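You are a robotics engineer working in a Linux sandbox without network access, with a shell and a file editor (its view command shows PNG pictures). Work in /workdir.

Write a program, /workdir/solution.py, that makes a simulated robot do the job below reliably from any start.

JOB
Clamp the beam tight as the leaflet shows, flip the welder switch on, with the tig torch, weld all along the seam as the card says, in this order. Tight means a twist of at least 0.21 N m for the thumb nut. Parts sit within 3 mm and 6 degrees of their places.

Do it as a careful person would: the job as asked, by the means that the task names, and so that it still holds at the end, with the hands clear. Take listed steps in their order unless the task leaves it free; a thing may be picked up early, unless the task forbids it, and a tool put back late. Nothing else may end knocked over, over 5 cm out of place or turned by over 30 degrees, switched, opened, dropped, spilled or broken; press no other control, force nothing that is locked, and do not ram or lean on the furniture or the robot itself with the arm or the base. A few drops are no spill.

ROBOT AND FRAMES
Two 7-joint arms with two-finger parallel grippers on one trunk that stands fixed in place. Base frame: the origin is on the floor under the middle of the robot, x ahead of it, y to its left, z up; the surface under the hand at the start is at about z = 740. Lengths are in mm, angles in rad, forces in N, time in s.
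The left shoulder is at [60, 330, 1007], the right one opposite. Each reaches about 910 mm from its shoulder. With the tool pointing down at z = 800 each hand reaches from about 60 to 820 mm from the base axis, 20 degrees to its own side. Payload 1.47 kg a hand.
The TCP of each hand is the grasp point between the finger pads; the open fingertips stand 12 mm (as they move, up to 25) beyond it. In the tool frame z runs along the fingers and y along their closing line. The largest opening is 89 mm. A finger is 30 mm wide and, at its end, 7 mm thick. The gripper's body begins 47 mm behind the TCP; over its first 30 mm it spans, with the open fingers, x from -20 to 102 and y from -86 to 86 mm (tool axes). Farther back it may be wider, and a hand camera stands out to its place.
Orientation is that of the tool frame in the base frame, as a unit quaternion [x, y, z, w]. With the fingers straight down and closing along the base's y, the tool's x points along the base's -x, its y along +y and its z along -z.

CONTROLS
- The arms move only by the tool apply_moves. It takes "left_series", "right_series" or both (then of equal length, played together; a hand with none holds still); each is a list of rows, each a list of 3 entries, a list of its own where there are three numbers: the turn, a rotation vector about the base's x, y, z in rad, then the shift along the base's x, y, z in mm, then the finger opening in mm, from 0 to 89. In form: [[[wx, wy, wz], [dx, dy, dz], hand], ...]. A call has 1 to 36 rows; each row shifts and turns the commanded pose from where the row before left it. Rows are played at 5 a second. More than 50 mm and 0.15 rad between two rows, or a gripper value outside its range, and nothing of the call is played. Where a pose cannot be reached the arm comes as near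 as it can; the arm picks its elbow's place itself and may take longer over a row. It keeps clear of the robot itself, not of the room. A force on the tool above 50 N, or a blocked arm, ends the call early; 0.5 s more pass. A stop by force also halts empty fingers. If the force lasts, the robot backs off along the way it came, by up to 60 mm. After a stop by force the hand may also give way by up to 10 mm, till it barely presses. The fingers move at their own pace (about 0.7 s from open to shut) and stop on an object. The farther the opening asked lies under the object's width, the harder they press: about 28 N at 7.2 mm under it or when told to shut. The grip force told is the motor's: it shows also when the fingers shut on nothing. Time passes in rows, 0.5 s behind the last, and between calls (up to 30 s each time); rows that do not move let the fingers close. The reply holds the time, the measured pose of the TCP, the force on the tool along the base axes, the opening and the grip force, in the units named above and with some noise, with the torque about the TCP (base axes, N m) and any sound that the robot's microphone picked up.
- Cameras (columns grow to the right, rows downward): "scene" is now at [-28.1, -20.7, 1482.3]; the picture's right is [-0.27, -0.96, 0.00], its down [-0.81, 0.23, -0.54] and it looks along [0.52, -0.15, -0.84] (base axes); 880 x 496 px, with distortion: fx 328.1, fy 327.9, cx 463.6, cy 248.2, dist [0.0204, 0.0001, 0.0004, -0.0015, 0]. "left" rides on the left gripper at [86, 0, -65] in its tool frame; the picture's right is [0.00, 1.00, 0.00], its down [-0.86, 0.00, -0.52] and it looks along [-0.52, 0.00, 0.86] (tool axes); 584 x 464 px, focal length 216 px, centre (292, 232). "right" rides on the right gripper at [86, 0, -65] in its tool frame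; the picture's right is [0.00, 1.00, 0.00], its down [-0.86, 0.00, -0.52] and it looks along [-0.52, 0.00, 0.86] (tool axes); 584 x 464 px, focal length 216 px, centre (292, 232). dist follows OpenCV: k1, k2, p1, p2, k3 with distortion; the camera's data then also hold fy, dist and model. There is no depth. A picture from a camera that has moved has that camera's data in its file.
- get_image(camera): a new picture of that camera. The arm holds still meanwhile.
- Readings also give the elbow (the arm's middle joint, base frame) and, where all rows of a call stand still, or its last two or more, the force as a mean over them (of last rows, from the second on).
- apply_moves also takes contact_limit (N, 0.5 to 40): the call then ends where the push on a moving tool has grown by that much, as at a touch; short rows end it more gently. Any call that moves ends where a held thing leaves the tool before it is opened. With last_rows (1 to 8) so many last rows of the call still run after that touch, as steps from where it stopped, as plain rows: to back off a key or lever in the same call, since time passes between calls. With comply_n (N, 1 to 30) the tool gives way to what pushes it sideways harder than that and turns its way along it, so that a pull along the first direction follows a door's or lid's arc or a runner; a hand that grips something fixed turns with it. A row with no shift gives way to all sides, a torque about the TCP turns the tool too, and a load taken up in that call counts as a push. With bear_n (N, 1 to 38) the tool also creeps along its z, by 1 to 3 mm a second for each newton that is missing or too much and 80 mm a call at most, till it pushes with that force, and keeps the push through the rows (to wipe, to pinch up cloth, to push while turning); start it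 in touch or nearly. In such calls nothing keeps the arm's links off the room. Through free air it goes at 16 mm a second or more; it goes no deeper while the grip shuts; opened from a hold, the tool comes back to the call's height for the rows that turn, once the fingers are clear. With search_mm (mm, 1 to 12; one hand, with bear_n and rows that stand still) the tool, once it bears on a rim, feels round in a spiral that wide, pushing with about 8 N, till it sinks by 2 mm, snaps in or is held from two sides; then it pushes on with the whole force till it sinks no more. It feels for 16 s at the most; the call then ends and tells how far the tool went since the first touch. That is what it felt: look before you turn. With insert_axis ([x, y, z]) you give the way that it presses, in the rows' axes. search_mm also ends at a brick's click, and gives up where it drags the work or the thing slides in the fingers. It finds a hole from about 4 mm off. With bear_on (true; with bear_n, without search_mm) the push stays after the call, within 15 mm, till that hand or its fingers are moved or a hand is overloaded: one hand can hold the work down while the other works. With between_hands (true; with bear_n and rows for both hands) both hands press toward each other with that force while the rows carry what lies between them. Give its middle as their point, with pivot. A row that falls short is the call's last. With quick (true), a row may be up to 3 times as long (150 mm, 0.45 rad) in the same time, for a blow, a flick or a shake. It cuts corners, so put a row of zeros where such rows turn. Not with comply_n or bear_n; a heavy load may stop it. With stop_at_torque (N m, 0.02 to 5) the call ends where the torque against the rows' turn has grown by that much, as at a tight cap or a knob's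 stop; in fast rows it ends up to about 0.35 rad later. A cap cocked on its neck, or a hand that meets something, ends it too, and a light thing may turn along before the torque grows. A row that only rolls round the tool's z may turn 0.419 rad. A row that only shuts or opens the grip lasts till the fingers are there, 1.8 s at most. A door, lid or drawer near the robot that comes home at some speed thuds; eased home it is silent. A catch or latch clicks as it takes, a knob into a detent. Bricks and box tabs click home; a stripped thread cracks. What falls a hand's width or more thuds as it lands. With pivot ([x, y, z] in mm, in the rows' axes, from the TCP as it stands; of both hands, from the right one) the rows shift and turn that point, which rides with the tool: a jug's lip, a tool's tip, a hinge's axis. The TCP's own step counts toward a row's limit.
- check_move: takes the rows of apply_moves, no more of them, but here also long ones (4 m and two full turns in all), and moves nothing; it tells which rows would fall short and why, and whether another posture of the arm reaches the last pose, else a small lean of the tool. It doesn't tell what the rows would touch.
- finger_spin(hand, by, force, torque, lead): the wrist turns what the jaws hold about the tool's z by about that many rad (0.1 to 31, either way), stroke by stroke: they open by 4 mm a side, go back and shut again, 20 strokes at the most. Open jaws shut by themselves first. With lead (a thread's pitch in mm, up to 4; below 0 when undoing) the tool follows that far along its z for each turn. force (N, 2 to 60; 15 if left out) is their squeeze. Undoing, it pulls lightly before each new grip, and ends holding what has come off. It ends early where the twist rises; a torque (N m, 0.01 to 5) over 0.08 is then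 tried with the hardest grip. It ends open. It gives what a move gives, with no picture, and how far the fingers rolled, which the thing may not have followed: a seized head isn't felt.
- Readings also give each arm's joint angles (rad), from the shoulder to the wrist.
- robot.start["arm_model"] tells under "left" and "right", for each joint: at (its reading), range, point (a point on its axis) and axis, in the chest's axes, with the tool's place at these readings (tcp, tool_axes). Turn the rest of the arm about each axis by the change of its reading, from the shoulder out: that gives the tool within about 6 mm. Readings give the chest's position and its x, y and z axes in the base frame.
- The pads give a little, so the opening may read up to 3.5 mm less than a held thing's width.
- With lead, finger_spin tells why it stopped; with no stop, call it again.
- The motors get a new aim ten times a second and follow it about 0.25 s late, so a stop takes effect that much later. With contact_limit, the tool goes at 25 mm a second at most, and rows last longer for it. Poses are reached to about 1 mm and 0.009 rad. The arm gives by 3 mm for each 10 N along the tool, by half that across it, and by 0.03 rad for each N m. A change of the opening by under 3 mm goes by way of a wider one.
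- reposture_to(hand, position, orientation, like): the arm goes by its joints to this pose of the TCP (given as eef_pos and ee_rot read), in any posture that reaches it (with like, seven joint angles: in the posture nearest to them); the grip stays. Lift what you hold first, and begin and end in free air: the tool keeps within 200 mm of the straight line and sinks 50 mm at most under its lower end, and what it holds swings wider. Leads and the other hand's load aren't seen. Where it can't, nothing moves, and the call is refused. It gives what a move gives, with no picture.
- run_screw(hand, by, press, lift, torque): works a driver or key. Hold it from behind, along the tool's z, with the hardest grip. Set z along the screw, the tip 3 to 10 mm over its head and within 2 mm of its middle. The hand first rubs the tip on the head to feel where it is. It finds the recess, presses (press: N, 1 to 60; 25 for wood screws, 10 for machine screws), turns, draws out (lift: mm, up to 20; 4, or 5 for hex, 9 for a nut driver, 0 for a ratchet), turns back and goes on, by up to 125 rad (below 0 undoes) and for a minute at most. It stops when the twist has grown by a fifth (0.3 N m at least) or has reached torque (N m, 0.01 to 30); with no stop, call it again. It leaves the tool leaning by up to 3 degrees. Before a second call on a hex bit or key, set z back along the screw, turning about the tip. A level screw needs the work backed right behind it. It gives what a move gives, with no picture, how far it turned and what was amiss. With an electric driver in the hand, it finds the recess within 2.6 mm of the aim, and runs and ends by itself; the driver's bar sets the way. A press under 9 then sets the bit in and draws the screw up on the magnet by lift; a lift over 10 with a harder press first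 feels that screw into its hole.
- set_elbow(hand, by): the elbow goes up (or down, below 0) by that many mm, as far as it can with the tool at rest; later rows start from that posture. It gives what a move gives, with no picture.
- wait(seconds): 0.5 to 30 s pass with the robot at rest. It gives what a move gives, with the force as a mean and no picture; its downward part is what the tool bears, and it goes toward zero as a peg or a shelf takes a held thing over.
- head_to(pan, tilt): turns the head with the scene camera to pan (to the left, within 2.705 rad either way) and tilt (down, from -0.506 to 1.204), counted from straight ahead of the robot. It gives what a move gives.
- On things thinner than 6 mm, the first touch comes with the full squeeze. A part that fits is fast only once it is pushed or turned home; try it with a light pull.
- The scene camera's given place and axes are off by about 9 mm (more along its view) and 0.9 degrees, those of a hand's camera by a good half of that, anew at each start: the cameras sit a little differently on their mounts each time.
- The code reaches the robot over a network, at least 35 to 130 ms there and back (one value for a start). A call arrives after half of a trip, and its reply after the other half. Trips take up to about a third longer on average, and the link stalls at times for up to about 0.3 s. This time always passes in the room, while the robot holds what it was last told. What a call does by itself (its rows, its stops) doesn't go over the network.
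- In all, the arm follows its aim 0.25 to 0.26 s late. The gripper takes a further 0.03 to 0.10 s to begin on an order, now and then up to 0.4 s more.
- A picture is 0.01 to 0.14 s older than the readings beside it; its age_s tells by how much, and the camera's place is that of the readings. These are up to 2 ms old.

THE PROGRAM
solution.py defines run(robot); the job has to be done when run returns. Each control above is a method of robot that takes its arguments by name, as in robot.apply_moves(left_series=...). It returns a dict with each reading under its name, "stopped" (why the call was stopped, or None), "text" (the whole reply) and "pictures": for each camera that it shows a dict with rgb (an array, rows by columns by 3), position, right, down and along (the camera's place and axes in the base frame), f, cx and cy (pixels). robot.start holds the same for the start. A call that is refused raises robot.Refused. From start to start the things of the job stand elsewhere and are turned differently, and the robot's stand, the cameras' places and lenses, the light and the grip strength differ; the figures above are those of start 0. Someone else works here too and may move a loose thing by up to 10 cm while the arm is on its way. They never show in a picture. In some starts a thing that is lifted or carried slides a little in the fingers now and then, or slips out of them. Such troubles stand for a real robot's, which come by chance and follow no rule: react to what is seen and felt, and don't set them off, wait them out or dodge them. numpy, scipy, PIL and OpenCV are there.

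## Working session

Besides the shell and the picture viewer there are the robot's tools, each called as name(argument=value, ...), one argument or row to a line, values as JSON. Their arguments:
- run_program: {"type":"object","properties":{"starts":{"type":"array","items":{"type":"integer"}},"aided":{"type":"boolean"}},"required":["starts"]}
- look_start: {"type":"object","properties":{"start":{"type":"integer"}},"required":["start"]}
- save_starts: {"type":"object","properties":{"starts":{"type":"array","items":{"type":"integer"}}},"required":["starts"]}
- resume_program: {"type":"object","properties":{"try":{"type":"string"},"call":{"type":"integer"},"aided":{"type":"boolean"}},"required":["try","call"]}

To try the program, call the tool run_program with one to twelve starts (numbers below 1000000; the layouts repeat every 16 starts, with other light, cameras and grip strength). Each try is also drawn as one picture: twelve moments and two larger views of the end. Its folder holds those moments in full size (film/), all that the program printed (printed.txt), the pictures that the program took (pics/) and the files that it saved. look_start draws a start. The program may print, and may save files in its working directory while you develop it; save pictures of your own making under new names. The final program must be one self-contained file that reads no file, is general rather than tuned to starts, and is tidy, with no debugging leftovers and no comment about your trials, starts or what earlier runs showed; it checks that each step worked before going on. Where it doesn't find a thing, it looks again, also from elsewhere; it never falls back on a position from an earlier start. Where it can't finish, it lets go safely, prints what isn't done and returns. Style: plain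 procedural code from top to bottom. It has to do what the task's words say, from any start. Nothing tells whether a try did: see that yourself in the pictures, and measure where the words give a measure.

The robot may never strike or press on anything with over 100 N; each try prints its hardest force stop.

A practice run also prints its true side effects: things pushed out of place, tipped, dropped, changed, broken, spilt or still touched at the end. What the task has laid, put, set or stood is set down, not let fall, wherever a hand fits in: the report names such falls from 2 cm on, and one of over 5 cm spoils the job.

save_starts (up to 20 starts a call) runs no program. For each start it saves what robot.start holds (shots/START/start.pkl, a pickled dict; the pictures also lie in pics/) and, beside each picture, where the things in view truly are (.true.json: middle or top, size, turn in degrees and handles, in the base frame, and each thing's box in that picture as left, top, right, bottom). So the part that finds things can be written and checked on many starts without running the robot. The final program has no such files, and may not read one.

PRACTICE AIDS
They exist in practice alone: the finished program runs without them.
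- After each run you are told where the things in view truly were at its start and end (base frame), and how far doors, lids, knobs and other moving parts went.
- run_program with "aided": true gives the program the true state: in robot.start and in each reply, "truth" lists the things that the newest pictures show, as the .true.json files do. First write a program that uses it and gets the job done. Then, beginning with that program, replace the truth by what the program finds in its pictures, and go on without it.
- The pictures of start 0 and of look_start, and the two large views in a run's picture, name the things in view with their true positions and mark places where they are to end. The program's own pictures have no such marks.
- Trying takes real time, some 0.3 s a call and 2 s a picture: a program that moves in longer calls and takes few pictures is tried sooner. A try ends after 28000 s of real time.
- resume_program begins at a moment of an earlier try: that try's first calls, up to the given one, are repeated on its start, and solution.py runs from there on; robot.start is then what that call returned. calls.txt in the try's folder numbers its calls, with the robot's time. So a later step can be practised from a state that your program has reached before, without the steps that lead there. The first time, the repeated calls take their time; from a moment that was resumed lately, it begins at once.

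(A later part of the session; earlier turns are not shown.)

```bash
cd /workdir; cat src/08_handle.py src/03_robot.py src/10_run.py
```

```text
# ---------------------------------------------------------------- choosing a grasp

def grasps(kind, lie=UNTURNED):
    """Ways to hold a thing from above and across, as poses of the tool in its frame, and what each costs.

    The lie is a turn in the thing's frame that tells which way is above (z) and which across (y).
    """
    _, breadth, height = np.abs(SIZE[kind] @ lie[:3, :3])
    pad = filled_box(pose((finger_length(breadth) - 10) * UP), (30, 0, 20), 1.0)
    offsets = {"tube": (-23, 23), "strap": (0, -5, 5)}.get(kind, (0,))
    frames, costs = [], []
    for pitch, offset in itertools.product(np.radians(range(-50, 51, 10)), offsets):
        frame = pose(turn=(0, pitch, 0)) @ FINGERS_DOWN
        x, _, z = mapped(frame, pad).T
        top = z.min() + GRIP_DEPTH[kind]
        frames.append(lie @ shifted(frame, (offset - x[z <= top].mean(), 0, height / 2 - top)))
        costs.append(abs(pitch) + 3 * pitch ** 2 + abs(offset) / 30)
    return np.array(frames), np.array(costs)


def stand_ins(kind, frame, leeway):
    """Poses that serve for the given one, by the part's symmetry or a turn within the leeway, and their costs."""
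    yaws = np.radians(range(0, 360, 30 if kind == "nut" else 180))
    changes = list(itertools.product(yaws, (0, -0.5, 0.5, -1, 1) if any(leeway) else (0,)))
    frames = [frame @ pose(turn=yaw * UP) @ pose(turn=share * np.array(leeway)) for yaw, share in changes]
    return np.array(frames), np.array([3 + 3 * abs(share) if share else 0 for _, share in changes])


def rate_grasps(hand, frames, holds, opening, points, room):
    """The cost and the hand's winding for each grasp (rows) of the part at each pose (columns)."""
    goals = (frames @ holds[:, None]).reshape(-1, 4, 4)
    windings = winding(hand, goals, postures(hand, goals)[0][:, 6])
    return pose_costs(hand, goals, opening, points, room).reshape(len(holds), -1), windings.reshape(len(holds), -1)


def plan_move(part, source, target, lie=UNTURNED):
    """The cheapest way for one hand to take the part from the source pose to the target pose."""
    kind, points, plans = part.kind, obstacles(part), []
    (holds, hold_costs), breadth = grasps(kind, lie), abs(SIZE[kind] @ lie[:3, 1])
    sources, source_costs = stand_ins(kind, source, (0, 0, 0.4 * (kind in ("run-off piece", "strap"))))
    targets, target_costs = stand_ins(kind, target, (0.26 * (kind == "tube"), 0, 0))
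    for hand in HANDS:
        leaving, winding_after = rate_grasps(hand, targets, holds, breadth + 7, points, 3)
        for margin in (22, 10) if np.isfinite(leaving).any() else ():
            taking, winding_before = rate_grasps(hand, sources, holds, breadth + margin, points, 8)
            spin = np.abs(winding_after[:, None] - winding_before[..., None])
            costs = (hold_costs[:, None, None] + (taking + source_costs)[..., None] + (leaving + target_costs)[:, None]
                     + 0.15 * spin + 30 * (spin > 2) * (kind == "tube") + (margin < 22) + 0.7 * S.parked[hand])
            h, s, t = np.unravel_index(costs.argmin(), costs.shape)
            plans.append(SimpleNamespace(part=part, hand=hand, grasp=holds[h], source=sources[s], target=targets[t],
                                         opening=breadth + margin, cost=costs.min(), purpose="seat"))
    return min(plans, key=lambda plan: plan.cost, default=SimpleNamespace(cost=math.inf))


def tilts_left(kind, lie):
    """The tilts at which a part that was taken in that lie can be set down, as the hand turns it by a quarter at most.

    From these it falls flat, save that a nut which lies upside down is first stood on its rim.
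    """
    if lie[2, 2] > 0.5 or kind in ("run-off piece", "tube"):
        return [inverse(lie)]
    if lie[2, 2] > -0.5:
        return [pose(turn=angle * np.cross(lie[:3, 2], UP)) for angle in ((0.1, 0.3) if kind == "nut" else (0.2, 0.75))]
    return [pose(turn=angle * lie[:3, 1]) for angle in ((1.65, -1.65) if kind == "nut" else (math.pi,))]


def plan_rescue(part):
    """A move that takes a fallen part as it lies and sets it down where it first lay."""
    size, plans = SIZE[part.kind], []
    lies = [pose(turn=turn) for turn in Rotation.create_group("O").as_rotvec()]
    for lie in sorted(lies, key=lambda lie: -(part.pose @ lie)[2, 2])[:4]:
        tilts = tilts_left(part.kind, lie) if abs(size @ lie[:3, 1]) < WIDE_OPEN else []
        for tilt, quarters in itertools.product(tilts, range(1 if part.kind == "tube" else 4)):
            spot = part.first_pose @ pose(turn=quarters * math.pi / 2 * UP) @ tilt
            spot[2, 3] += 5 + S.jig[2, 3] - mapped(spot, corners(size))[:, 2].min()
            plans.append(plan_move(part, part.pose, spot, lie))
    best = min(plans, key=lambda plan: plan.cost)
    best.purpose = "rescue"
    return best


def plan_next_move(part, target):
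    """A move to the target; where that is awkward or the part lies askew, one to a spot from which it is easy."""
    is_tube = part.kind == "tube"
    if part.pose[2, 2] < 0.995 or is_tube and in_jig(part.pose)[2] > 15:
        return plan_rescue(part)
    best = plan_move(part, part.pose, target)
    for y, yaw in itertools.product((-168, -62, 62, 168), (0, math.pi / 2)) if best.cost > 8 and not is_tube else ():
        spot = on_jig(0, y, ground_height(0, y) + SIZE[part.kind][2] / 2, yaw)
        plan = plan_move(part, part.pose, spot)
        plan.purpose = "regrasp"
        plan.cost += 3 + (plan_move(part, spot, target).cost if plan.cost < best.cost else 0)
        best = min(best, plan, key=lambda option: option.cost)
    return best if best.cost < math.inf else plan_rescue(part)


# ---------------------------------------------------------------- taking, carrying and letting go

def backed_off(frame):
    return frame @ pose(-55 * UP)


def breadth_held(plan):
    return abs(SIZE[plan.part.kind] @ plan.grasp[:3, 1])


def holding(plan):
    return abs(width(plan.hand) - breadth_held(plan)) < 4


def close_on(plan):
    """From just above it, put the fingers round the thing and shut them. True if they hold it."""
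    hand, goal = plan.hand, plan.source @ plan.grasp
    play(hand, [goal @ pose(-28 * UP)], step=15)
    if play(hand, [goal], step=4, contact_limit=6):
        grip(hand, 0)
        if holding(plan):
            S.held = plan
            return True
        grip(hand, plan.opening)
    play(hand, [backed_off(goal)], step=15)
    return False


def take(plan):
    """Go to the thing, see that it is still there, and grip it. True if the hand holds it.

    A tube is too long and shiny to be judged from close by; it is weighed in the hand instead.
    """
    hand, part = plan.hand, plan.part
    if not travel(hand, backed_off(plan.source @ plan.grasp), plan.opening):
        return False
    if part.kind != "tube" and part.pose[2, 2] > 0.9:
        seen, score = fit_part([look(hand)], part.kind, part.pose)
        shift, turn = step_between(part.pose, seen)
        if score < 0.45 or length(shift) > 8 or length(turn) > 0.15:
            return False
        plan.source, part.pose = stepped(plan.source, shift, turn), seen
    return close_on(plan)


def balanced(plan):
    """Whether the held tube's weight hangs where its middle is thought to be."""
    torque = np.mean([command("wait", seconds=0.5)[plan.hand + "_wrist_torque"] for _ in range(4)], 0)
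    middle = tool(plan.hand)[:3, 3] + 1000 * np.cross(torque, UP) / TUBE_WEIGHT
    return holding(plan) and abs((middle - held_pose(plan)[:3, 3]) @ held_pose(plan)[:3, 0]) < 9


def carry(plan, goal):
    """Carry the held thing to above that pose, no higher than the way needs. True if it got there."""
    hand, kind, points = plan.hand, plan.part.kind, obstacles(plan.part)

    def clear(frame):
        held = frame @ inverse(plan.grasp)
        return (mapped(held, corners(SIZE[kind]))[:, 2].min() > S.jig[2, 3] + 35
                and room_round(kind, held, points) > 9 and clearance(frame, width(hand), points) > 9)

    way = np.array([S.aim[hand]] + way_between(hand, S.aim[hand], goal @ plan.grasp))
    for frame in way:
        while not clear(frame):
            frame[2, 3] += 3
    way[:, 2, 3] = maximum_filter1d(way[:, 2, 3], 3)
    arrived = play(hand, way[:1], step=12) and play(hand, way[1:])
    return holding(plan) and (arrived or not S.now["stopped"] and play(hand, way[-1:]))


def held_pose(plan):
    return tool(plan.hand) @ inverse(plan.grasp)


def let_go(plan):
    """Open the fingers a little and draw the hand back."""
    plan.part.pose, S.held = held_pose(plan), None
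    grip(plan.hand, breadth_held(plan) + 7)
    play(plan.hand, [backed_off(S.aim[plan.hand])], step=14)


# ---------------------------------------------------------------- seating the parts

def lower(plan, start, slack):
    """Feel the part down from that high over its target, searching round where it lands short. True once it is down."""
    hand, goal = plan.hand, plan.target @ plan.grasp
    play(hand, [shifted(goal, start * UP)], step=5, contact_limit=6)
    for _ in range(4):
        feel(hand, (goal[2, 3] - S.aim[hand][2, 3] - 9) * UP, 5, speed=10)
        if tool(hand)[2, 3] - goal[2, 3] < slack or not holding(plan):
            return holding(plan)
        command("apply_moves", **{hand + "_series": [row(0 * UP, 0 * UP, 0)] * 2},
                bear_n=6, search_mm=4, insert_axis=[0, 0, -1])
        S.aim[hand] = tool(hand)
        play(hand, [shifted(S.aim[hand], 2.5 * UP)])
    return False


def seat_run_off_piece(plan):
    """Down between the locators, then out against the end stop, which leaves the tubes all the room there is."""
    outward = S.jig[:3, 1] * np.sign(in_jig(plan.target)[1])
    plan.target = shifted(plan.target, -2 * outward)
    if not lower(plan, 17, 7):
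        return False
    play(plan.hand, [shifted(S.aim[plan.hand], 1.5 * UP)])
    feel(plan.hand, 14 * outward, 3, speed=4)
    feel(plan.hand, -3 * UP, 3, speed=4)
    return True


def seat_tube(plan):
    """One end first, against its run-off piece; then level, over to the far side, and down."""
    hand, side, across = plan.hand, SIDE[plan.hand], S.jig[:3, 0]
    toward_end = side * S.jig[:3, 1]
    level = shifted(plan.target, 5 * UP - 3 * across)
    raised_middle = shifted(level, (52.5 - in_jig(level)[2]) * UP - 8 * toward_end)
    slanted = stepped(raised_middle, 0 * UP, -0.07 * side * across) @ plan.grasp
    above = shifted(slanted, (S.aim[hand][2, 3] - slanted[2, 3]) * UP)
    if not balanced(plan) or not play(hand, [above, slanted], step=5, turn_step=0.025, contact_limit=5):
        return False
    if not feel(hand, 20 * toward_end, 2.5, speed=6):
        return False
    level = shifted(level, ((S.aim[hand] - slanted)[:3, 3] @ toward_end - 9.6) * toward_end)
    play(hand, [level @ plan.grasp], step=3, turn_step=0.01, contact_limit=8)
    if feel(hand, 6 * across, 3, speed=4):
        play(hand, [shifted(S.aim[hand], -0.4 * across)])
    feel(hand, (plan.target[2, 3] - held_pose(plan)[2, 3] - 5) * UP, 6)
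    return held_pose(plan)[2, 3] - plan.target[2, 3] < 7


def seat(plan):
    """Put the held part on its target. True if it went all the way down."""
    kind = plan.part.kind
    if plan.purpose != "seat":
        return lower(plan, 5, 8)
    if kind == "run-off piece":
        return seat_run_off_piece(plan)
    if kind == "tube":
        return seat_tube(plan)
    return lower(plan, STUD_TOP + 3 - in_jig(plan.target)[2] + SIZE[kind][2] / 2, 4.5 if kind == "nut" else 8)


def tube_lies_home(plan):
    """Press on the tube's middle with the fingertips: its top must be at the beam's height."""
    hand, over = plan.hand, plan.target @ plan.grasp
    tips = mapped(over, corners((30, 16, 0)) + finger_length(2) * UP)
    touching = shifted(over, (S.jig[2, 3] + BEAM_TOP - tips[:, 2].min()) * UP)
    grip(hand, 2)
    touched = play(hand, [shifted(touching, 28 * UP)], step=15) and feel(hand, -37 * UP, 5, speed=12)
    home = touched and abs(tool(hand)[2, 3] - touching[2, 3]) < 4
    play(hand, [shifted(S.aim[hand], 5 * UP), backed_off(touching)], step=20)
    return home


def lies_home(plan, place):
    """Whether the part that was let go is seen, or felt, to be in its place."""
    kind = plan.part.kind
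    if kind == "tube":
        return tube_lies_home(plan)
    seen, score = fit_part([look(plan.hand)], kind, place)
    shift, turn = step_between(place, seen)
    return score > 0.4 and length(shift) < 2.8 and length(turn) < math.radians(5)


# ---------------------------------------------------------------- parts that have gone astray

def put_back(plan):
    """Set a part that can't be seated down where it lay, so that it can be taken afresh."""
    if holding(plan) and carry(plan, plan.source):
        feel(plan.hand, (plan.source[2, 3] - held_pose(plan)[2, 3] - 9) * UP, 5, speed=15)
    let_go(plan)


def press_on(part, spot, pull=0 * UP):
    """Set the shut fingertips on the part near that spot, and drag them by the pull. Returns the height felt."""
    points, goals, costs = obstacles(part), [], []
    for heading, pitch in itertools.product(np.radians(range(0, 360, 30)), (0, -0.3, 0.3, -0.6, 0.6)):
        frame = pose(spot, (yaw_of(part.pose) + heading) * UP) @ pose(turn=(0, pitch, 0)) @ FINGERS_DOWN
        goals.append(frame @ pose((15 * np.sign(pitch), 0, -finger_length(2))))
        costs.append(4 * abs(pitch) + 0.5 * abs(math.cos(heading)))
    costs = np.array([pose_costs(hand, goals, 2, points, 6) + pose_costs(hand, pose(pull) @ goals, 2, points, 6)
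                      + costs + 0.7 * S.parked[hand] for hand in HANDS])
    hand, goal = HANDS[costs.min(1).argmin()], goals[costs.min(0).argmin()]
    if costs.min() == math.inf or not travel(hand, shifted(goal, 42 * UP), 2):
        raise RuntimeError(f"a {part.kind} is out of reach")
    touched = feel(hand, -60 * UP, 4, speed=12)
    height = spot[2] - S.jig[2, 3] + tool(hand)[2, 3] - goal[2, 3]
    if touched and pull.any():
        play(hand, [shifted(S.aim[hand], pull)], step=2, bear_n=5, contact_limit=15)
        S.aim[hand] = tool(hand)
    play(hand, [shifted(S.aim[hand], 50 * UP)], step=15)
    return height


def drag_clear(part):
    """Drag a part that the fingers can't get round the way that gives it most room."""
    middle, points = part.pose[:3, 3], obstacles(part)
    standing = points[points[:, 2] > points_of(part)[:, 2].min() + 4]

    def gain(pull):
        rooms = [room_round(part.kind, shifted(part.pose, share * pull), standing) for share in (0.2, 0.4, 0.7, 1)]
        return np.minimum(rooms, 20).sum() + 100 * on_bench(middle + 2 * pull) - length(middle + pull - S.chest) / 20

    press_on(part, middle + min(SIZE[part.kind][1:]) / 2 * UP, max(ring(35, 0), key=gain))


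def work_tube_home(tube, place):
    """Bring a second tube that has fallen on its gap down into it. True once it is felt to lie there.

    With one end up on a run-off piece it is dragged toward the other; wedged on an edge, it is twisted square.
    """
    for _ in range(4):
        right, left = (press_on(tube, mapped(place, (x, 7, 25))) - BEAM_TOP for x in (-70, 70))
        if min(right, left) < -3 or max(right, left) < 3:
            return min(right, left) > -3
        if abs(right - left) > 4:
            press_on(tube, mapped(place, (45, 7, 25)), 20 * np.sign(right - left) * place[:3, 0])
            continue
        plan = plan_move(tube, place @ pose((55, 3, 5), (-0.7, 0, 0)), place @ pose((55, 0, 12)))
        if left > 11 or plan.cost == math.inf or not take(plan):
            return False
        play(plan.hand, [plan.target @ plan.grasp], turn_step=0.04, contact_limit=20)
        let_go(plan)
    return False


# ---------------------------------------------------------------- laying the parts in

def install(kind, place, release_height=0.0):
    """Bring the handier of the loose parts of that kind to its place, letting go that high over it."""
    target, misses = shifted(place, release_height * UP), 0
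    loose = [part for part in S.parts if part.kind == kind and not part.done]
    part = min(loose, key=lambda one: plan_move(one, one.pose, target).cost + length((one.pose - place)[:3, 3]) / 200)
    for _ in range(12):
        plan = plan_next_move(part, target)
        if plan.cost == math.inf or misses == 2:
            drag_clear(part)
            misses = 0
        elif not take(plan):
            misses += 1
        elif not (carry(plan, plan.target) and seat(plan)):
            put_back(plan)
            misses = 0
        else:
            let_go(plan)
            misses = 0
            if plan.purpose == "seat" and lies_home(plan, place):
                break
            if plan.purpose == "regrasp":
                part.pose = plan.target
                continue
        if release_height and length((part.pose - place)[:2, 3]) < 60 and work_tube_home(part, place):
            break
        find_again(part)
        if kind == "nut" and part.pose[2, 2] > 0.8 and length((part.pose - place)[:3, 3] / [3, 3, 10]) < 1:
            break
    else:
        raise RuntimeError(f"a {kind} won't go into its place")
    part.pose, part.done = place, True


def lay_in_parts():
    """The parts in the leaflet's order. The second tube leaves no room for a finger, so it slides down the last bit."""
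    for y in (-213.4, 213.4):
        install("run-off piece", on_jig(0, y, 24.5))
    install("tube", on_jig(13.0, 0, 24.5, math.pi / 2))
    install("tube", on_jig(-12.4, 0, 24.5, math.pi / 2), GRIP_DEPTH["tube"] + 0.5)
    for kind, x in itertools.product(("strap", "nut"), (STUD_X, -STUD_X)):
        install(kind, on_jig(x, 0, ON_STUD[kind]))
# ---------------------------------------------------------------- readings and simple moves

def command(name, **arguments):
    S.now = getattr(S.robot, name)(**arguments)
    return S.now


def tool_reading(hand):
    return pose(S.now[hand + "_eef_pos"], Rotation.from_quat(S.now[hand + "_ee_rot"]).as_rotvec())


def tool(hand):
    """The tool's pose, its axes brought into line with those last given for its camera."""
    return stepped(tool_reading(hand), 0 * UP, S.bias[hand])


def width(hand):
    return S.now[hand + "_grip_width"]


def joints(hand):
    return np.array(S.now[hand + "_joint angles"], float)


def force(hand):
    return np.array(S.now[hand + "_wrist_force"], float)


def finger_length(opening):
    """How far the fingertips stand beyond the TCP: the links swing forward as they close."""
    return 12 + 55 * (math.sqrt(1 - ((opening / 2 - 9) / 55) ** 2) - math.cos(0.70))


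def row(shift, turn, opening):
    return [[float(v) for v in turn], [float(v) for v in shift], float(opening)]


def fell_short():
    return "out of reach" in S.now["text"]


def play(hand, poses, step=45.0, turn_step=0.14, **options):
    """Move the tool through the poses. True if it came all the way."""
    rows, at = [], S.aim[hand]
    for goal in poses:
        shift, turn = step_between(at, goal)
        count = max(1, math.ceil(length(shift) / step), math.ceil(length(turn) / turn_step))
        rows += [row(shift / count, turn / count, S.opening[hand])] * count
        at = goal
    for first in range(0, len(rows), 36):
        command("apply_moves", **{hand + "_series": rows[first:first + 36]}, **options)
        if S.now["stopped"] or fell_short():
            S.aim[hand] = tool(hand)
            return False
    shift, turn = step_between(at, tool(hand))
    S.aim[hand] = stepped(at, 0.3 * shift, 0.3 * turn)
    return True


def feel(hand, shift, limit, speed=8.0):
    """Go straight on till the force has grown by the limit. True if something was touched."""
    start, direction = S.aim[hand], shift / length(shift)
    if play(hand, [shifted(start, shift)], step=speed / 5, contact_limit=limit):
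        return False
    S.aim[hand] = shifted(start, direction * (direction @ (tool(hand)[:3, 3] - start[:3, 3])))
    return bool(S.now["stopped"])


def grip(hand, opening):
    S.opening[hand] = opening
    command("apply_moves", **{hand + "_series": [row(0 * UP, 0 * UP, opening)]})
# ---------------------------------------------------------------- the job

def begin(robot):
    S.robot, S.now = robot, robot.start
    S.arm, S.chest = robot.start["arm_model"], np.array(robot.start["chest position"], float)
    S.bias = dict.fromkeys(HANDS, 0 * UP)
    S.aim = {hand: tool(hand) for hand in HANDS}
    S.opening = dict.fromkeys(HANDS, WIDE_OPEN)
    S.parked = dict.fromkeys(HANDS, False)
    S.mount = dict.fromkeys(HANDS + ("scene",), np.eye(4))
    S.jig = pose(BENCH_HEIGHT * UP)
    S.parts, S.held = [], None
    S.fixtures = {hand: np.concatenate([ring(75, z) + shoulder(hand) for z in range(-260, 80, 20)]) for hand in HANDS}


def stand_clear():
    """Set down whatever is still held, and take both hands away."""
    if S.held:
        feel(S.held.hand, -150 * UP, 5, speed=20)
        let_go(S.held)
    for hand in HANDS:
        park(hand)


def run(robot):
    begin(robot)
    steps = [("finding the things", survey), ("laying the parts in the jig", lay_in_parts),
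             ("tightening the thumb nuts", tighten_nuts), ("switching the welder on", switch_on),
             ("welding the seam", weld)]
    try:
        while steps:
            steps[0][1]()
            steps.pop(0)
        print("The beam is clamped tight, the welder is on and the seam is welded.")
    except (RuntimeError, robot.Refused) as trouble:
        print(f"Stopped because {trouble}. Not done: {', '.join(name for name, _ in steps)}.")
    try:
        stand_clear()
    except (RuntimeError, robot.Refused) as trouble:
        print(f"The hands stay where they are because {trouble}.")
```

```bash
cd /workdir; cat src/05_vision.py; cat dev/log.py; cat dev/lib.py; cat dev/t9.py; cat dev/mkres.py; cat build.sh
```

```text
# ---------------------------------------------------------------- pictures

def make_view(camera, picture):
    """A picture as a pinhole view, with a mask of the pixels that the gripper leaves free."""
    rgb = np.asarray(picture["rgb"])
    focal, centre = float(picture["f"]), np.array([picture["cx"], picture["cy"]], float) - 0.5
    if "dist" in picture:
        ideal = np.array([[focal, 0, centre[0]], [0, focal, centre[1]], [0, 0, 1]])
        real = ideal + np.diag([0, picture["fy"] - focal, 0])
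        rgb = cv2.undistort(rgb, real, np.array(picture["dist"], float), None, ideal)
    given = np.eye(4)
    given[:3] = np.array([picture[key] for key in ("right", "down", "along", "position")], float).T
    if camera in HANDS:
        given[:3, 3] += tool_reading(camera)[:3, 3] - (given @ inverse(CAMERA_ON_TOOL))[:3, 3]
    view = SimpleNamespace(camera=camera, rgb=rgb.astype(np.float32), focal=focal, centre=centre, given=given,
                           free=np.ones(rgb.shape[:2], np.uint8))
    if camera in HANDS:
        view.tool, view.opening = given @ inverse(CAMERA_ON_TOOL), width(camera)
        mask_gripper(view)
    return view


def mask_gripper(view):
    view.free[:430], view.free[430:] = 1, 0
    for (low, high), side in itertools.product(list(zip(*hand_boxes(view.opening)))[:3], (-1, 1)):
        box = (corners(high - low) + (low + high) / 2) * [1, side, 1]
        box[box[:, 2] < -46, 2] = -75
        blank_out(view, mapped(view.tool, box))


def blank_out(view, points):
    cv2.fillConvexPoly(view.free, cv2.convexHull(project(view, points).astype(np.int32)), 0)


def eye_of(view):
    return view.given @ S.mount[view.camera]


def project(view, points):
    eye = eye_of(view)
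    local = (np.asarray(points, float) - eye[:3, 3]) @ eye[:3, :3]
    return local[..., :2] / np.maximum(local[..., 2:], 1) * view.focal + view.centre


def on_level(view, pixels, height):
    """Where the rays through the pixels meet the level that high over the bench."""
    eye = eye_of(view)
    rays = np.c_[(np.reshape(pixels, (-1, 2)) - view.centre) / view.focal, np.ones(len(pixels))] @ eye[:3, :3].T
    return eye[:3, 3] + rays * (S.jig[2, 3] + height - eye[2, 3]) / np.minimum(rays[:, 2:], -1e-3)


def sampled(image, pixels):
    """The image's values at the pixels, and zero outside it."""
    where = [pixels[..., 1], pixels[..., 0]]
    if image.ndim == 2:
        return map_coordinates(image, where, order=1)
    return np.stack([map_coordinates(image[..., channel], where, order=1) for channel in range(3)], -1)


def look(hand):
    """Let the hand settle and take a picture with its camera."""
    command("wait", seconds=0.5)
    view = make_view(hand, S.robot.get_image(camera=hand)["pictures"][hand])
    S.aim[hand] = stepped(S.aim[hand], *step_between(tool(hand), view.tool))
    S.bias[hand] = step_between(tool_reading(hand), view.tool)[1]
    return view


def look_at(hand, target, distance, heading):
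    """A list with one view of the target from the empty hand; empty where the arm can't get one."""
    goal = viewpoint(hand, target, distance, heading)
    return [look(hand)] if goal is not None and travel(hand, goal, WIDE_OPEN) else []


def tint(rgb, colour):
    """Above zero where the pixels have that colour."""
    red, green, blue = np.moveaxis(rgb, -1, 0)
    total = red + green + blue + 20
    if colour == "blue":
        return (blue - red) / total - 0.13
    if colour == "green":
        return (green - np.maximum(red, blue)) / total - 0.07
    if colour == "red":
        return (red - 2 * green + blue).clip(None, red - green) / total - 0.13
    if colour == "pink":
        return (red - 2 * green + blue).clip(None, red - green) / total - 0.06
    return (np.minimum(red, green) - blue) / total - 0.2


def mask_of(view, colour):
    return (tint(view.rgb, colour) > 0) & view.free


def blobs(mask, least):
    """The middles of the mask's patches with at least that many pixels."""
    _, _, stats, middles = cv2.connectedComponentsWithStats(mask.astype(np.uint8))
    return middles[1:][stats[1:, cv2.CC_STAT_AREA] >= least]


def outline(view, shape, frame):
    """Points along the outline that a convex shape has in the view, with its outward normals there."""
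    pixels = project(view, mapped(frame, shape))
    hull = cv2.convexHull(pixels.astype(np.float32), returnPoints=False)[:, 0]
    following = np.roll(hull, -1)
    sides = pixels[following] - pixels[hull]
    ends = np.cumsum(length(sides))
    along = np.arange(0.7, ends[-1], max(2.0, ends[-1] / 200))
    side = np.searchsorted(ends, along)
    share = ((ends[side] - along) / length(sides)[side])[:, None]
    normals = sides[side][:, ::-1] * [1, -1] / length(sides)[side, None]
    return shape[hull[side]] * share + shape[following[side]] * (1 - share), normals


def edges_near(view, points, normals, frame, colour, span):
    """Where the colour ends, within a span of pixels across each outline point.

    Returns the points that have such an edge, their normals, the edges' pixels, and how many were in view.
    """
    across = np.arange(-span - 1.5, span + 1.51, 0.25)
    middles = project(view, mapped(frame, points))
    pixels = middles[:, None] + across[:, None] * normals[:, None]
    seen = sampled(view.free, pixels).all(1)
    profile = sampled(view.rgb, pixels)
    slope = gaussian_filter1d(profile, 2, axis=1, order=1, mode="nearest")
    if colour in ("dark", "bright"):
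        rise = 150 * slope.mean(-1) / (profile.mean(-1) + 40)
        strength, ending = (rise if colour == "dark" else -rise).clip(0), True
    else:
        inside = tint(profile, colour) > 0
        strength = length(slope * [0.55, 0.77, 0.33])
        ending = maximum_filter1d(np.roll(inside, 1, 1) & ~inside & (across > across[0]), 11, axis=1)
    usable = strength * ending * (np.abs(across) <= span)
    weights = strength ** 3 * (np.abs(across - across[usable.argmax(1), None]) <= 1.5) + 1e-12
    offsets = weights @ across / weights.sum(1)
    found = seen & (usable.max(1) > 1.3)
    return points[found], normals[found], (middles + offsets[:, None] * normals)[found], seen.sum()


def edge_errors(view, edges, frame):
    """How far, in pixels, the edges lie outside the outline."""
    points, normals, pixels, _ = edges
    return ((pixels - project(view, mapped(frame, points))) * normals).sum(1)
import pickle as _pk, time as _tm, traceback as _tb
np.set_printoptions(precision=2, suppress=True, linewidth=200)
D = SimpleNamespace(n=0, depth=0, truth=None, stack=[], log=None, rec=None)
def _s(v):
    if isinstance(v, np.ndarray) and v.shape == (4, 4):
        w = Rotation.from_matrix(v[:3, :3]).as_euler('ZYX', degrees=True) if v[2, 2] > 0 else np.degrees(np.r_[lean_and_heading(v)[1], lean_and_heading(v)[0][:2]])
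        return '<%.1f %.1f %.1f|%.1f %.1f %.1f>' % (*(in_jig(v) if abs(v[2, 3]) > 400 else v[:3, 3]), *w)
    if isinstance(v, np.ndarray): return str(v) if v.size < 12 else 'arr'
    if isinstance(v, (float, np.floating)): return '%.2f' % v
    if isinstance(v, SimpleNamespace):
        return 'V%s' % getattr(v, 'n', '') if hasattr(v, 'rgb') else '{' + ' '.join(_s(x) for k, x in vars(v).items() if k in ('kind', 'pose', 'hand', 'take', 'leave', 'cost', 'score')) + '}'
    if isinstance(v, (list, tuple)): return '[' + ' '.join(_s(x) for x in v[:9]) + (' ..]' if len(v) > 9 else ']')
    return 'fn' if callable(v) else str(v)
def say(*a): print('%6.1f' % S.now['time'], ' ' * D.depth, *[_s(x) for x in a], flush=True, file=D.log)
def _trace(name):
    f = globals().get(name)
    if not f: return
    def g(*a, **k):
        D.depth += 1; D.stack.append(name); t = _tm.process_time()
        try: r = f(*a, **k)
        finally: D.depth -= 1; D.stack.pop()
        t = _tm.process_time() - t
        say(name, *a, '->', r, '(cpu %.1f)' % t if t > 1.5 else '')
        return r
    globals()[name] = g
_make_view = make_view
def make_view(camera, picture):
    v = _make_view(camera, picture); v.n = D.n; D.n += 1
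    d = dict(vars(v)); d['rgb'] = cv2.imencode('.png', v.rgb.astype(np.uint8))[1]; d['free'] = None
    d.update(width=width(camera) if camera in HANDS else 0, truth=D.truth, jig=S.jig, mount=dict(S.mount), stack=list(D.stack), time=S.now['time'],
             parts=[{k: x for k, x in vars(p).items() if not isinstance(x, SimpleNamespace)} for p in S.parts])
    _pk.dump(d, open('v%03d.pkl' % v.n, 'wb'))
    return v
class _Spy:
    def __init__(s, r): s.r = r; s.start = r.start; s.Refused = r.Refused; D.truth = r.start.get('truth'); s.n = 0
    def __getattr__(s, name):
        def g(**k):
            s.n += 1
            if S.now['time'] > LIMIT: raise KeyError('time limit')
            try: r = getattr(s.r, name)(**k)
            except s.Refused as e:
                say('REFUSED', name, str(e)[:200]); raise
            D.truth = r.get('truth', D.truth)
            if name != 'get_image':
                hp = getattr(S, 'held', None)
                _pk.dump(dict(n=s.n, name=name, k=k, stack=list(D.stack), held=hp and (hp.part.kind, hp.hand, hp.grasp), aim=dict(S.aim), r={x: y for x, y in r.items() if x not in ('pictures', 'text')}), D.rec); D.rec.flush()
                ex = [l.split('; the commanded')[0].replace('the force on the tool changed by as much as was asked', 'CONTACT')[:170] for l in r['text'].split('\n') if not l.startswith(('left_', 'right_', 'chest', 'head', 'time', 'left joints', 'right joints'))]
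                h = k.get('hand') or ('left' if 'left_series' in k else 'right')
                if ex and name != 'check_move': print('%6.1f' % r['time'], ' ' * D.depth, '#%d' % s.n, ex, 'F', r[h + '_wrist_force'], 'T', r[h + '_wrist_torque'], 'w', r[h + '_grip_width'], 'at', np.array(r[h + '_eef_pos']) - S.jig[:3, 3], *(('q', np.array(r[h + '_joint angles'])) if 'CONTACT' not in str(ex) else ()), flush=True, file=D.log)
            return r
        return g
_run = run
def run(robot):
    t = _tm.time(); D.log = open('log.txt', 'w'); D.rec = open('rec.pkl', 'wb')
    for name in TRACE.split(): _trace(name)
    try: (globals().get('trial') or _run)(_Spy(robot))
    except Exception: print(_tb.format_exc())
    print('END robot time', S.now['time'], 'calls', S.robot.n, 'views', D.n, 'real', round(_tm.time() - t), 'wall', _tm.strftime('%H:%M:%S'))
LIMIT = 1600
TRACE = 'fit_mounts_and_jig find_switch find_torch find_pair find_again plan_next_move take close_on balanced torch_slide press_on drag_clear work_tube_home find_torch_again put_back carry lower seat lies_home plan_strokes tighten switch_heading plan_weld run_bead put_torch_back unwelded_stretches'
import glob,pickle,json,time,sys
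exec(''.join(open(f).read()+'\n\n' for f in sorted(glob.glob('/workdir/src/[0-9]*.py'))))
np.set_printoptions(precision=2,suppress=True,linewidth=200)
def start(s):
    st=pickle.load(open(f'/workdir/shots/{s}/start.pkl','rb')); begin(SimpleNamespace(start=st)); return st
def truths(s):
    T={}
    for f in glob.glob(f'/workdir/shots/{s}/pics/*.true.json'):
        d=json.load(open(f)); d=d if isinstance(d,list) else d.get('things',d)
        for t in d: T[(t['name'],tuple(t['centre']))]=t
    return list(T.values())
KIND={'clamp strap':'strap','long box tube':'tube','run-off piece':'run-off piece','thumb nut':'nut'}
def tpose(t): return pose(t['centre'],np.radians(t['yaw']+(90 if t['name']=='clamp strap' else 0))*UP)
def rundir(r): return '/workdir/runs/%03d_start%d'%r
def loadv(r,n):
    d=pickle.load(open(f'{rundir(r)}/v{n:03d}.pkl','rb'))
    if not hasattr(S,'now'): start(r[1]%16)
    S.jig=d['jig']; S.mount=d['mount']; S.now=dict(S.now); S.now[d['camera']+'_grip_width']=d['width']
    g=d['given']; S.now[d['camera']+'_eef_pos']=d.get('tool',g)[:3,3]; v=make_view(d['camera'],dict(rgb=cv2.imdecode(d['rgb'],1),f=d['focal'],cx=d['centre'][0]+.5,cy=d['centre'][1]+.5,right=g[:3,0],down=g[:3,1],along=g[:3,2],position=g[:3,3]))
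    v.d=d; v.n=n; v.truth=d['truth']; return v
def nviews(r): return len(glob.glob(rundir(r)+'/v???.pkl'))
def show(ims,cols=3,labels=None,z=1,out='/workdir/v/a.png'):
    from mont import mont
    ims=[(i.rgb if hasattr(i,'rgb') else i).clip(0,255).astype(np.uint8) for i in ims]
    ims=[np.dstack([i]*3) if i.ndim==2 else i[...,::-1].copy() for i in ims]
    if z!=1: ims=[cv2.resize(i,None,fx=z,fy=z,interpolation=cv2.INTER_CUBIC if z>1 else cv2.INTER_AREA) for i in ims]
    mont(ims,out,min(cols,len(ims)),labels)
def overlay(v,shape,T,colour=None,r=30,z=6,span=2,img=None,c=None):
    c=(project(v,T[:3,3]) if c is None else np.array(c)).round().astype(int); im=cv2.getRectSubPix((v.rgb if img is None else img).clip(0,255).astype(np.uint8),(2*r+1,2*r+1),(float(c[0]),float(c[1])))
    im=cv2.resize(im,None,fx=z,fy=z,interpolation=cv2.INTER_NEAREST if z>3 else cv2.INTER_CUBIC); f=lambda p:tuple(((p-c+r+.5)*z).astype(int).tolist())
    if shape is not None:
        P,N=outline(v,shape,T) if not isinstance(shape,tuple) else shape
        for p in project(v,mapped(T,P)): cv2.circle(im,f(p),1,(0,255,255),-1)
        if colour:
            for p in edges_near(v,P,N,T,colour,span)[2]: cv2.circle(im,f(p),1,(255,255,0),-1)
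    return im
def world(s):
    """S filled in from the truth of a saved start"""
    start(s); T=[]
    for k in [x for x in list(range(32))+[44,60,76,92] if x%16==s%16]:
        for t in truths(k):
            if not any(t['name']==u['name'] and length(np.array(t['centre'])-u['centre'])<15 for u in T): T.append(t)
    j=[t for t in T if t['name']=='beam jig'][0]; set_jig(pose([*j['centre'][:2],740]))
    S.parts=[SimpleNamespace(kind=KIND[t['name']],pose=tpose(t),done=False) for t in T if t['name'] in KIND]
    for p in S.parts: p.pose[2,3]=740+SIZE[p.kind][2]/2
    set_switch(on_jig(-65,-440,48)); set_torch(on_jig(-78,-325,76,np.pi))
    S.parked={'left':False,'right':True}
def recs(r):
    f=open(rundir(r)+'/rec.pkl','rb'); R=[]
    while True:
        try: R.append(pickle.load(f))
        except EOFError: return R
def rtool(r,h): return pose(r[h+'_eef_pos'],Rotation.from_quat(r[h+'_ee_rot']).as_rotvec())
def tjig(s): return pose([*[t for t in truths(s%16) if t['name']=='beam jig'][0]['centre'][:2],740])
def tnear(truth,kind,p):
    T=[t for t in truth or [] if KIND.get(t['name'],'torch' if t['name']=='tig torch' else '')==kind]
    return min(T,key=lambda t:length(np.array(t['centre'])-p)) if T else None
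def setparts(v):
    S.parts=[SimpleNamespace(**p) for p in v.d['parts']]; set_jig(v.d['jig'])
    for p in list(S.parts):
        if p.kind=='torch': S.parts.remove(p); set_torch(p.pose)
        if p.kind=='switch': S.parts.remove(p); set_switch(shifted(p.pose,-10*UP))
def stacks(r): return [(n,pickle.load(open(f'{rundir(r)}/v{n:03d}.pkl','rb'))['stack']) for n in range(nviews(r))]
from lib import *
r=(24,214); st=stacks(r); V=[loadv(r,n) for n,s in st if 'unwelded_stretches' in s]; rows=[]
for k in range(0,len(V),3):
    y,x=np.meshgrid(np.arange(215,-215,-0.3),np.arange(12,-12,-0.3)); P=mapped(S.jig,np.stack([x,y,0*x+37],-1)); im=np.zeros(P.shape)
    for c in range(P.shape[1]):
        v=nearest_views(V[k:k+3],P[40,c])[0]; im[:,c]=sampled(v.rgb,project(v,P[:,c]))
    rows.append(im); print(np.array([bead_width(V[k:k+3],y) for y in np.arange(195,-200,-10)]).round(1))
T=[loadv(r,n) for n,s in st if 'torch_slide' in s]
print([t.n for t in T])
cr=[cv2.resize(t.rgb[150:464,200:380],(179,312)) for t in T]
top=np.vstack(rows); bot=np.hstack(cr); bot=np.pad(bot,((0,0),(0,top.shape[1]-bot.shape[1]),(0,0)))
show([np.vstack([top,bot])],1)
from lib import *
import base64
# mkres.py '[(run,start,time)...]': state at the first view after that time -> dev/res.py (tail); prints the call numbers
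states=[]
for run,s,t in eval(sys.argv[1]):
    for n in range(nviews((run,s))):
        d=pickle.load(open(f'{rundir((run,s))}/v{n:03d}.pkl','rb'))
        if d['time']>t: break
    r=[r for r in recs((run,s)) if r['r']['time']==d['time']][0]
    st=start(s%16)
    call=[l.split()[0] for l in open(rundir((run,s))+'/calls.txt') if 'wait' in l and abs(float(l.split()[1])-d['time'])<0.35]
    print(run,s,'view',n,'time',d['time'],'call',call,r['n'])
    states.append(dict(time=d['time'],jig=d['jig'],mount=d['mount'],parts=d['parts'],hand=d['camera'],arm=st['arm_model'],
        first=[v for v in (pickle.load(open(f'{rundir((run,s))}/v{k:03d}.pkl','rb'))['parts'] for k in range(n+1)) if len(v)==10][0]))
open('res.py','w').write('''import base64 as _b
STATES = _pk.loads(_b.b64decode(%r))
def restore(robot):
    d = min(STATES, key=lambda d: abs(d['time'] - robot.start['time']))
    robot.start = dict(robot.start); robot.start.setdefault('arm_model', d['arm']); begin(robot)
    set_jig(d['jig']); S.mount = d['mount']; S.parked = {d['hand']: False, OTHER[d['hand']]: True}
    for p, f in zip(d['parts'], d['first']):
        if p['kind'] == 'torch': set_torch(p['pose'])
        elif p['kind'] == 'switch': set_switch(shifted(p['pose'], -10 * UP))
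        else: S.parts.append(SimpleNamespace(**dict(p, first_pose=f['pose'])))
'''%base64.b64encode(pickle.dumps(states)))
#!/bin/bash
# build.sh [tail files]: joins src/*.py (and any dev tails) into solution.py
cd /workdir; python3 - "$@" <<'P'
import sys,glob
parts=[open(f).read().rstrip()+'\n' for f in sorted(glob.glob('src/[0-9]*.py'))+sys.argv[1:]]
open('solution.py','w').write('\n\n'.join(parts))
P
python3 -m py_compile solution.py && wc -l solution.py
```

```bash
cd /workdir; for s in 221 337; do echo == $s; awk '/switch_heading/{f=1} f' runs/025_start$s/log.txt | cut -c1-220 | head -70; done
```

```text
== 221
 534.5  switch_heading V35 -> 0.84 
 540.6  close_on {right 0.72} -> True 
 548.0  #333 ['heard: click', 'stopped in row 35 (right hand): the torque grew by the amount asked'] F [-0.7, -0.6, 1.2] T [0.02, 0.18, -0.04] w 12.3 at [ -64.48 -440.45   77.2 ] q [-0.36  0.18 -0.17  2.3   0.04  0.66  0
 553.1  switch_heading V36 -> -0.80 
 553.1  plan_weld -> {right 0.05} 
 560.8   close_on {right 0.05} -> True 
 560.8  take {right 0.05} -> True 
 565.5   carry {right 0.05} <0.4 91.0 101.3|90.0 0.0 0.0> -> True 
 566.6   torch_slide {right 0.05} -> 0.25 
 572.7   #350 ['stopped in row 23 (right hand): CONTACT'] F [0.4, 0.7, -1.8] T [0.0, -0.02, 0.04] w 20.0 at [  1.22  91.15 108.3 ]
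 643.3  run_bead {right 0.05} 200.00 -200.00 -> None 
 647.0   carry {right 0.05} <-78.1 -325.3 76.0|-179.9 0.0 0.0> -> True 
 648.1   torch_slide {right 0.05} -> -3.75 
 650.5    #358 ['stopped in row 4 (right hand): CONTACT'] F [0.0, 0.2, -0.2] T [-0.02, 0.04, 0.02] w 20.0 at [ -81.58 -325.85  104.8 ]
 667.6    #359 ['the right tool went since the first touch: [-1.9, 0.7, -0.6]'] F [-1.1, -0.1, 4.7] T [0.07, -0.17, 0.0] w 20.0 at [ -83.18 -325.15  104.  ] q [-0.23 -0.07 -0.07  2.51 -0.04  0.69 -0.27]
 669.5    #361 ['stopped in row 3 (right hand): CONTACT'] F [-0.3, 0.0, -0.2] T [-0.01, 0.0, 0.0] w 20.0 at [ -83.98 -325.15  103.9 ]
 686.6    #362 ['the right tool went since the first touch: [-4.6, 0.5, -0.1]'] F [-0.7, -2.1, -0.1] T [-0.05, -0.1, 0.09] w 20.0 at [ -88.88 -324.35  103.8 ] q [-0.23 -0.08 -0.07  2.53 -0.04  0.69 -0.24]
 688.7    #364 ['stopped in row 4 (right hand): CONTACT'] F [-2.4, -2.7, -0.3] T [-0.02, -0.04, 0.06] w 20.0 at [ -88.88 -324.45  103.9 ]
 705.6    #365 ['the right tool went since the first touch: [-6.1, 0.0, -1.0]'] F [1.5, -1.2, 4.3] T [0.05, -0.04, -0.03] w 20.0 at [ -94.88 -324.35  102.9 ] q [-0.22 -0.08 -0.07  2.52 -0.06  0.73 -0.23]
 707.5    #367 ['stopped in row 3 (right hand): CONTACT'] F [-0.1, -0.8, 0.9] T [-0.04, 0.03, 0.01] w 20.0 at [ -96.28 -324.25  103.  ]
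 724.6    #368 ['the right tool went since the first touch: [-7.6, -0.5, 0.1]'] F [-0.3, 2.7, 5.3] T [0.2, 0.09, -0.08] w 20.0 at [-104.18 -324.45  102.8 ] q [-0.22 -0.11 -0.08  2.55 -0.06  0.73 -0.29]
 725.6   lower {right 0.05} 16 9 -> False 
 729.4  put_torch_back {right 0.05} -> None 
 738.1  unwelded_stretches -> [[120.00 -200.00]] 
 738.1  plan_weld -> {right 0.05} 
 749.9   close_on {right 0.05} -> True 
 749.9  take {right 0.05} -> True 
 753.9   carry {right 0.05} <0.4 11.0 101.3|90.0 0.0 0.0> -> True 
 754.9   torch_slide {right 0.05} -> -1.50 
 758.4   #396 ['stopped in row 10 (right hand): CONTACT'] F [1.3, 0.1, -1.0] T [0.05, -0.03, -0.04] w 20.0 at [  0.42  11.55 114.7 ]
 814.9  run_bead {right 0.05} 120.00 -200.00 -> None 
 818.7   carry {right 0.05} <-78.8 -324.1 76.0|-178.1 0.0 0.0> -> True 
 819.7   torch_slide {right 0.05} -> -5.25 
 822.9    #404 ['stopped in row 8 (right hand): CONTACT'] F [-0.1, 0.2, 0.0] T [0.02, 0.0, 0.0] w 20.0 at [ -84.98 -324.65   97.  ]
 822.9   lower {right 0.05} 16 9 -> True 
 826.3  put_torch_back {right 0.05} -> None 
 835.0  unwelded_stretches -> [[-170.00 -200.00]] 
 835.0  plan_weld -> {right 0.05} 
 845.0   close_on {right 0.05} -> True 
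 845.0  take {right 0.05} -> True 
 848.9   carry {right 0.05} <0.4 -279.0 101.3|90.0 0.0 0.0> -> True 
 850.0   torch_slide {right 0.05} -> 5.50 
 856.8   #431 ['stopped in row 25 (right hand): CONTACT'] F [-0.8, -0.1, -1.7] T [-0.01, 0.03, 0.08] w 20.2 at [   0.62 -283.95  105.4 ]
 864.9  run_bead {right 0.05} -170.00 -200.00 -> None 
 868.9   carry {right 0.05} <-78.8 -324.3 76.0|-178.3 0.0 0.0> -> True 
 869.9   torch_slide {right 0.05} -> -7.25 
 874.0    #439 ['stopped in row 12 (right hand): CONTACT'] F [-0.3, 0.1, -0.2] T [-0.03, 0.01, -0.02] w 20.2 at [ -79.88 -324.35   91.3 ]
 874.0   lower {right 0.05} 16 9 -> True 
 877.3  put_torch_back {right 0.05} -> None 
 885.9  unwelded_stretches -> [[-170.00 -200.00]] 
 885.9  plan_weld -> {right 0.05} 
 896.0   close_on {right 0.05} -> True 
 896.0  take {right 0.05} -> True 
 900.0   carry {right 0.05} <0.4 -279.0 101.3|90.0 0.0 0.0> -> True 
 901.0   torch_slide {right 0.05} -> 6.00 
 907.8   #466 ['stopped in row 25 (right hand): CONTACT'] F [-0.3, 0.6, -0.2] T [0.0, -0.02, 0.07] w 19.8 at [   0.82 -284.75  106.5 ]
 916.0  run_bead {right 0.05} -170.00 -200.00 -> None 
 919.7   carry {right 0.05} <-79.2 -324.6 76.0|-178.8 0.0 0.0> -> True 
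 920.8   torch_slide {right 0.05} -> -8.50 
 924.2    #474 ['stopped in row 8 (right hand): CONTACT'] F [0.8, -0.2, -2.3] T [0.0, -0.1, -0.02] w 19.8 at [ -81.08 -324.95   96.  ]
 924.2   lower {right 0.05} 16 9 -> True 
 927.6  put_torch_back {right 0.05} -> None 
 936.1  unwelded_stretches -> [[-180.00 -200.00]] 
 936.1  plan_weld -> {right 0.05} 
 948.2   close_on {right 0.05} -> True 
 948.2  take {right 0.05} -> True 
 952.2   carry {right 0.05} <0.4 -289.0 101.3|90.0 0.0 0.0> -> True 
 953.3   torch_slide {right 0.05} -> 6.75 
 959.5   #501 ['stopped in row 22 (right hand): CONTACT'] F [0.0, -0.4, -0.9] T [0.03, -0.02, 0.02] w 20.1 at [   0.42 -296.25  107.6 ]
 966.0  run_bead {right 0.05} -180.00 -200.00 -> None 
== 337
 594.5  switch_heading V34 -> 0.80 
 600.9  close_on {left 0.04} -> True 
 608.4  #346 ['heard: click', 'stopped in row 35 (left hand): the torque grew by the amount asked'] F [0.2, -0.6, 0.7] T [0.23, 0.31, 0.05] w 12.1 at [ -65.49 -439.81   76.5 ] q [ 0.87  0.74  0.19  1.43 -0.16  0.98  0.31
 613.8  switch_heading V35 -> -0.80 
 613.8  plan_weld -> {left 0.05} 
 621.6   close_on {left 0.05} -> True 
 621.6  take {left 0.05} -> True 
 627.1   carry {left 0.05} <0.4 91.0 101.3|90.0 0.0 0.0> -> True 
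 628.2   torch_slide {left 0.05} -> 0.00 
 634.7   #363 ['stopped in row 19 (left hand): CONTACT'] F [0.2, -0.7, -2.0] T [0.01, -0.02, 0.04] w 20.1 at [  0.41  90.39 108.6 ]
 706.0  run_bead {left 0.05} 200.00 -200.00 -> None 
 709.9   carry {left 0.05} <-78.2 -325.2 76.0|-179.9 0.0 0.0> -> True 
 711.0   torch_slide {left 0.05} -> -2.00 
 714.2    #371 ['stopped in row 7 (left hand): CONTACT'] F [0.1, -0.1, -1.4] T [0.02, -0.01, 0.0] w 20.1 at [ -80.59 -325.31  100.  ]
 714.2   lower {left 0.05} 16 9 -> True 
 717.8  put_torch_back {left 0.05} -> None 
 726.9  unwelded_stretches -> [[120.00 -200.00]] 
 726.9  plan_weld -> {left 0.05} 
 739.0   close_on {left 0.05} -> True 
 739.0  take {left 0.05} -> True 
 743.3   carry {left 0.05} <0.4 11.0 101.3|90.0 0.0 0.0> -> True 
 744.4   torch_slide {left 0.05} -> 1.25 
 749.3   #398 ['stopped in row 15 (left hand): CONTACT'] F [-0.2, 0.6, -1.1] T [0.01, -0.04, 0.01] w 20.2 at [  0.31   8.59 111.3 ]
 805.9  run_bead {left 0.05} 120.00 -200.00 -> None 
 809.9   carry {left 0.05} <-80.6 -325.7 76.0|-179.7 0.0 0.0> -> True 
 811.0   torch_slide {left 0.05} -> -3.75 
 813.7    #406 ['stopped in row 4 (left hand): CONTACT'] F [-0.6, -1.2, -2.2] T [0.03, -0.02, -0.01] w 20.2 at [ -82.89 -325.11  105.4 ]
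 827.5    #407 ['the left tool went since the first touch: [-9.1, -0.4, -1.6]'] F [-1.6, 0.2, 3.5] T [0.05, 0.24, 0.13] w 20.2 at [ -91.59 -325.91  103.3 ] q [ 1.04  0.35 -0.12  1.97  0.09  0.83  0.83]
 829.8    #409 ['stopped in row 3 (left hand): CONTACT'] F [-0.5, -1.3, -1.8] T [0.01, -0.04, 0.04] w 20.2 at [ -90.29 -325.41  103.5 ]
 847.0    #410 ['the left tool went since the first touch: [1.7, 2.7, -0.3]'] F [-3.5, -3.4, 4.0] T [-0.07, 0.23, 0.14] w 20.2 at [ -88.59 -322.71  102.9 ] q [ 1.01  0.33 -0.1   1.99  0.1   0.8   0.85]
 849.0    #412 ['stopped in row 3 (left hand): CONTACT'] F [0.4, -0.7, -0.5] T [-0.02, 0.02, 0.01] w 20.2 at [ -88.59 -322.91  102.8 ]
 862.6    #413 ['the left tool went since the first touch: [-9.4, -0.3, 0.5]'] F [2.1, -10.8, 0.5] T [-0.2, -0.03, 0.29] w 20.2 at [ -97.89 -323.51  103.3 ] q [ 1.    0.31 -0.07  2.03  0.09  0.78  0.85]
 864.6    #415 ['stopped in row 3 (left hand): CONTACT'] F [0.1, -0.9, -1.8] T [-0.02, -0.04, 0.07] w 20.2 at [ -98.49 -323.51  103.2 ]
 881.9    #416 ['the left tool went since the first touch: [1.6, -1.3, -0.3]'] F [3.5, 5.3, 4.6] T [0.25, 0.02, -0.18] w 20.2 at [ -96.59 -325.01  102.9 ] q [ 0.98  0.32 -0.05  2.01  0.09  0.79  0.87]
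 882.7   lower {left 0.05} 16 9 -> False 
 886.7  put_torch_back {left 0.05} -> None 
 895.9  unwelded_stretches -> [[0.00 -200.00]] 
 895.9  plan_weld -> {left 0.05} 
 906.3   close_on {left 0.05} -> True 
 906.3  take {left 0.05} -> True 
 910.4   carry {left 0.05} <0.4 -109.0 101.3|90.0 0.0 0.0> -> True 
 911.5   torch_slide {left 0.05} -> -6.75 
 918.5   #444 ['stopped in row 22 (left hand): CONTACT'] F [-0.4, -0.1, -2.7] T [-0.08, -0.05, 0.02] w 20.2 at [   1.31 -102.21  108.8 ]
 955.4  run_bead {left 0.05} 0.00 -200.00 -> None 
 959.3   carry {left 0.05} <-78.9 -325.6 76.0|-179.4 0.0 0.0> -> True 
 960.4   torch_slide {left 0.05} -> 0.00 
 964.3    #452 ['stopped in row 10 (left hand): CONTACT'] F [0.7, -0.4, -1.1] T [0.03, -0.05, 0.02] w 20.2 at [ -83.89 -325.41   93.8 ]
 964.3   lower {left 0.05} 16 9 -> True 
 967.8  put_torch_back {left 0.05} -> None 
 977.2  unwelded_stretches -> [[-180.00 -200.00]] 
 977.2  plan_weld -> {left 0.05} 
 988.6   close_on {left 0.05} -> True 
 988.6  take {left 0.05} -> True 
 992.7   carry {left 0.05} <0.4 -289.0 101.3|90.0 0.0 0.0> -> True 
 993.8   torch_slide {left 0.05} -> -2.25 
1000.3   #479 ['stopped in row 23 (left hand): CONTACT'] F [-0.1, -0.4, -1.0] T [-0.02, -0.07, 0.02] w 19.9 at [   0.41 -286.01  107.2 ]
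1007.0  run_bead {left 0.05} -180.00 -200.00 -> None 
1010.9   carry {left 0.05} <-79.0 -325.8 76.0|-179.7 0.0 0.0> -> True 
1012.0   torch_slide {left 0.05} -> 0.25 
1014.9    #487 ['stopped in row 5 (left hand): CONTACT'] F [-0.8, -0.2, -1.0] T [0.0, -0.07, -0.01] w 19.9 at [ -81.19 -326.11  103.9 ]
1018.5    #488 ['the left tool went since the first touch: [-0.6, 0.4, -12.6]', 'stopped in row 2 (left hand): it sank and bears again, or is held from two sides'] F [-0.5, -0.5, -1.5] T [0.01, -0.08, -0.03] w 19.9 at [ 
1020.8    #490 ['stopped in row 4 (left hand): CONTACT'] F [0.4, -0.3, -2.3] T [-0.01, -0.08, 0.05] w 19.9 at [ -81.09 -326.31   91.3 ]
1020.8   lower {left 0.05} 16 9 -> True 
1024.4  put_torch_back {left 0.05} -> None 
1033.8  unwelded_stretches -> [[-180.00 -200.00]] 
1033.8  plan_weld -> {left 0.05} 
1046.1   close_on {left 0.05} -> True 
1046.1  take {left 0.05} -> True 
1050.2   carry {left 0.05} <0.4 -289.0 101.3|90.0 0.0 0.0> -> True 
1051.3   torch_slide {left 0.05} -> -1.75 
```

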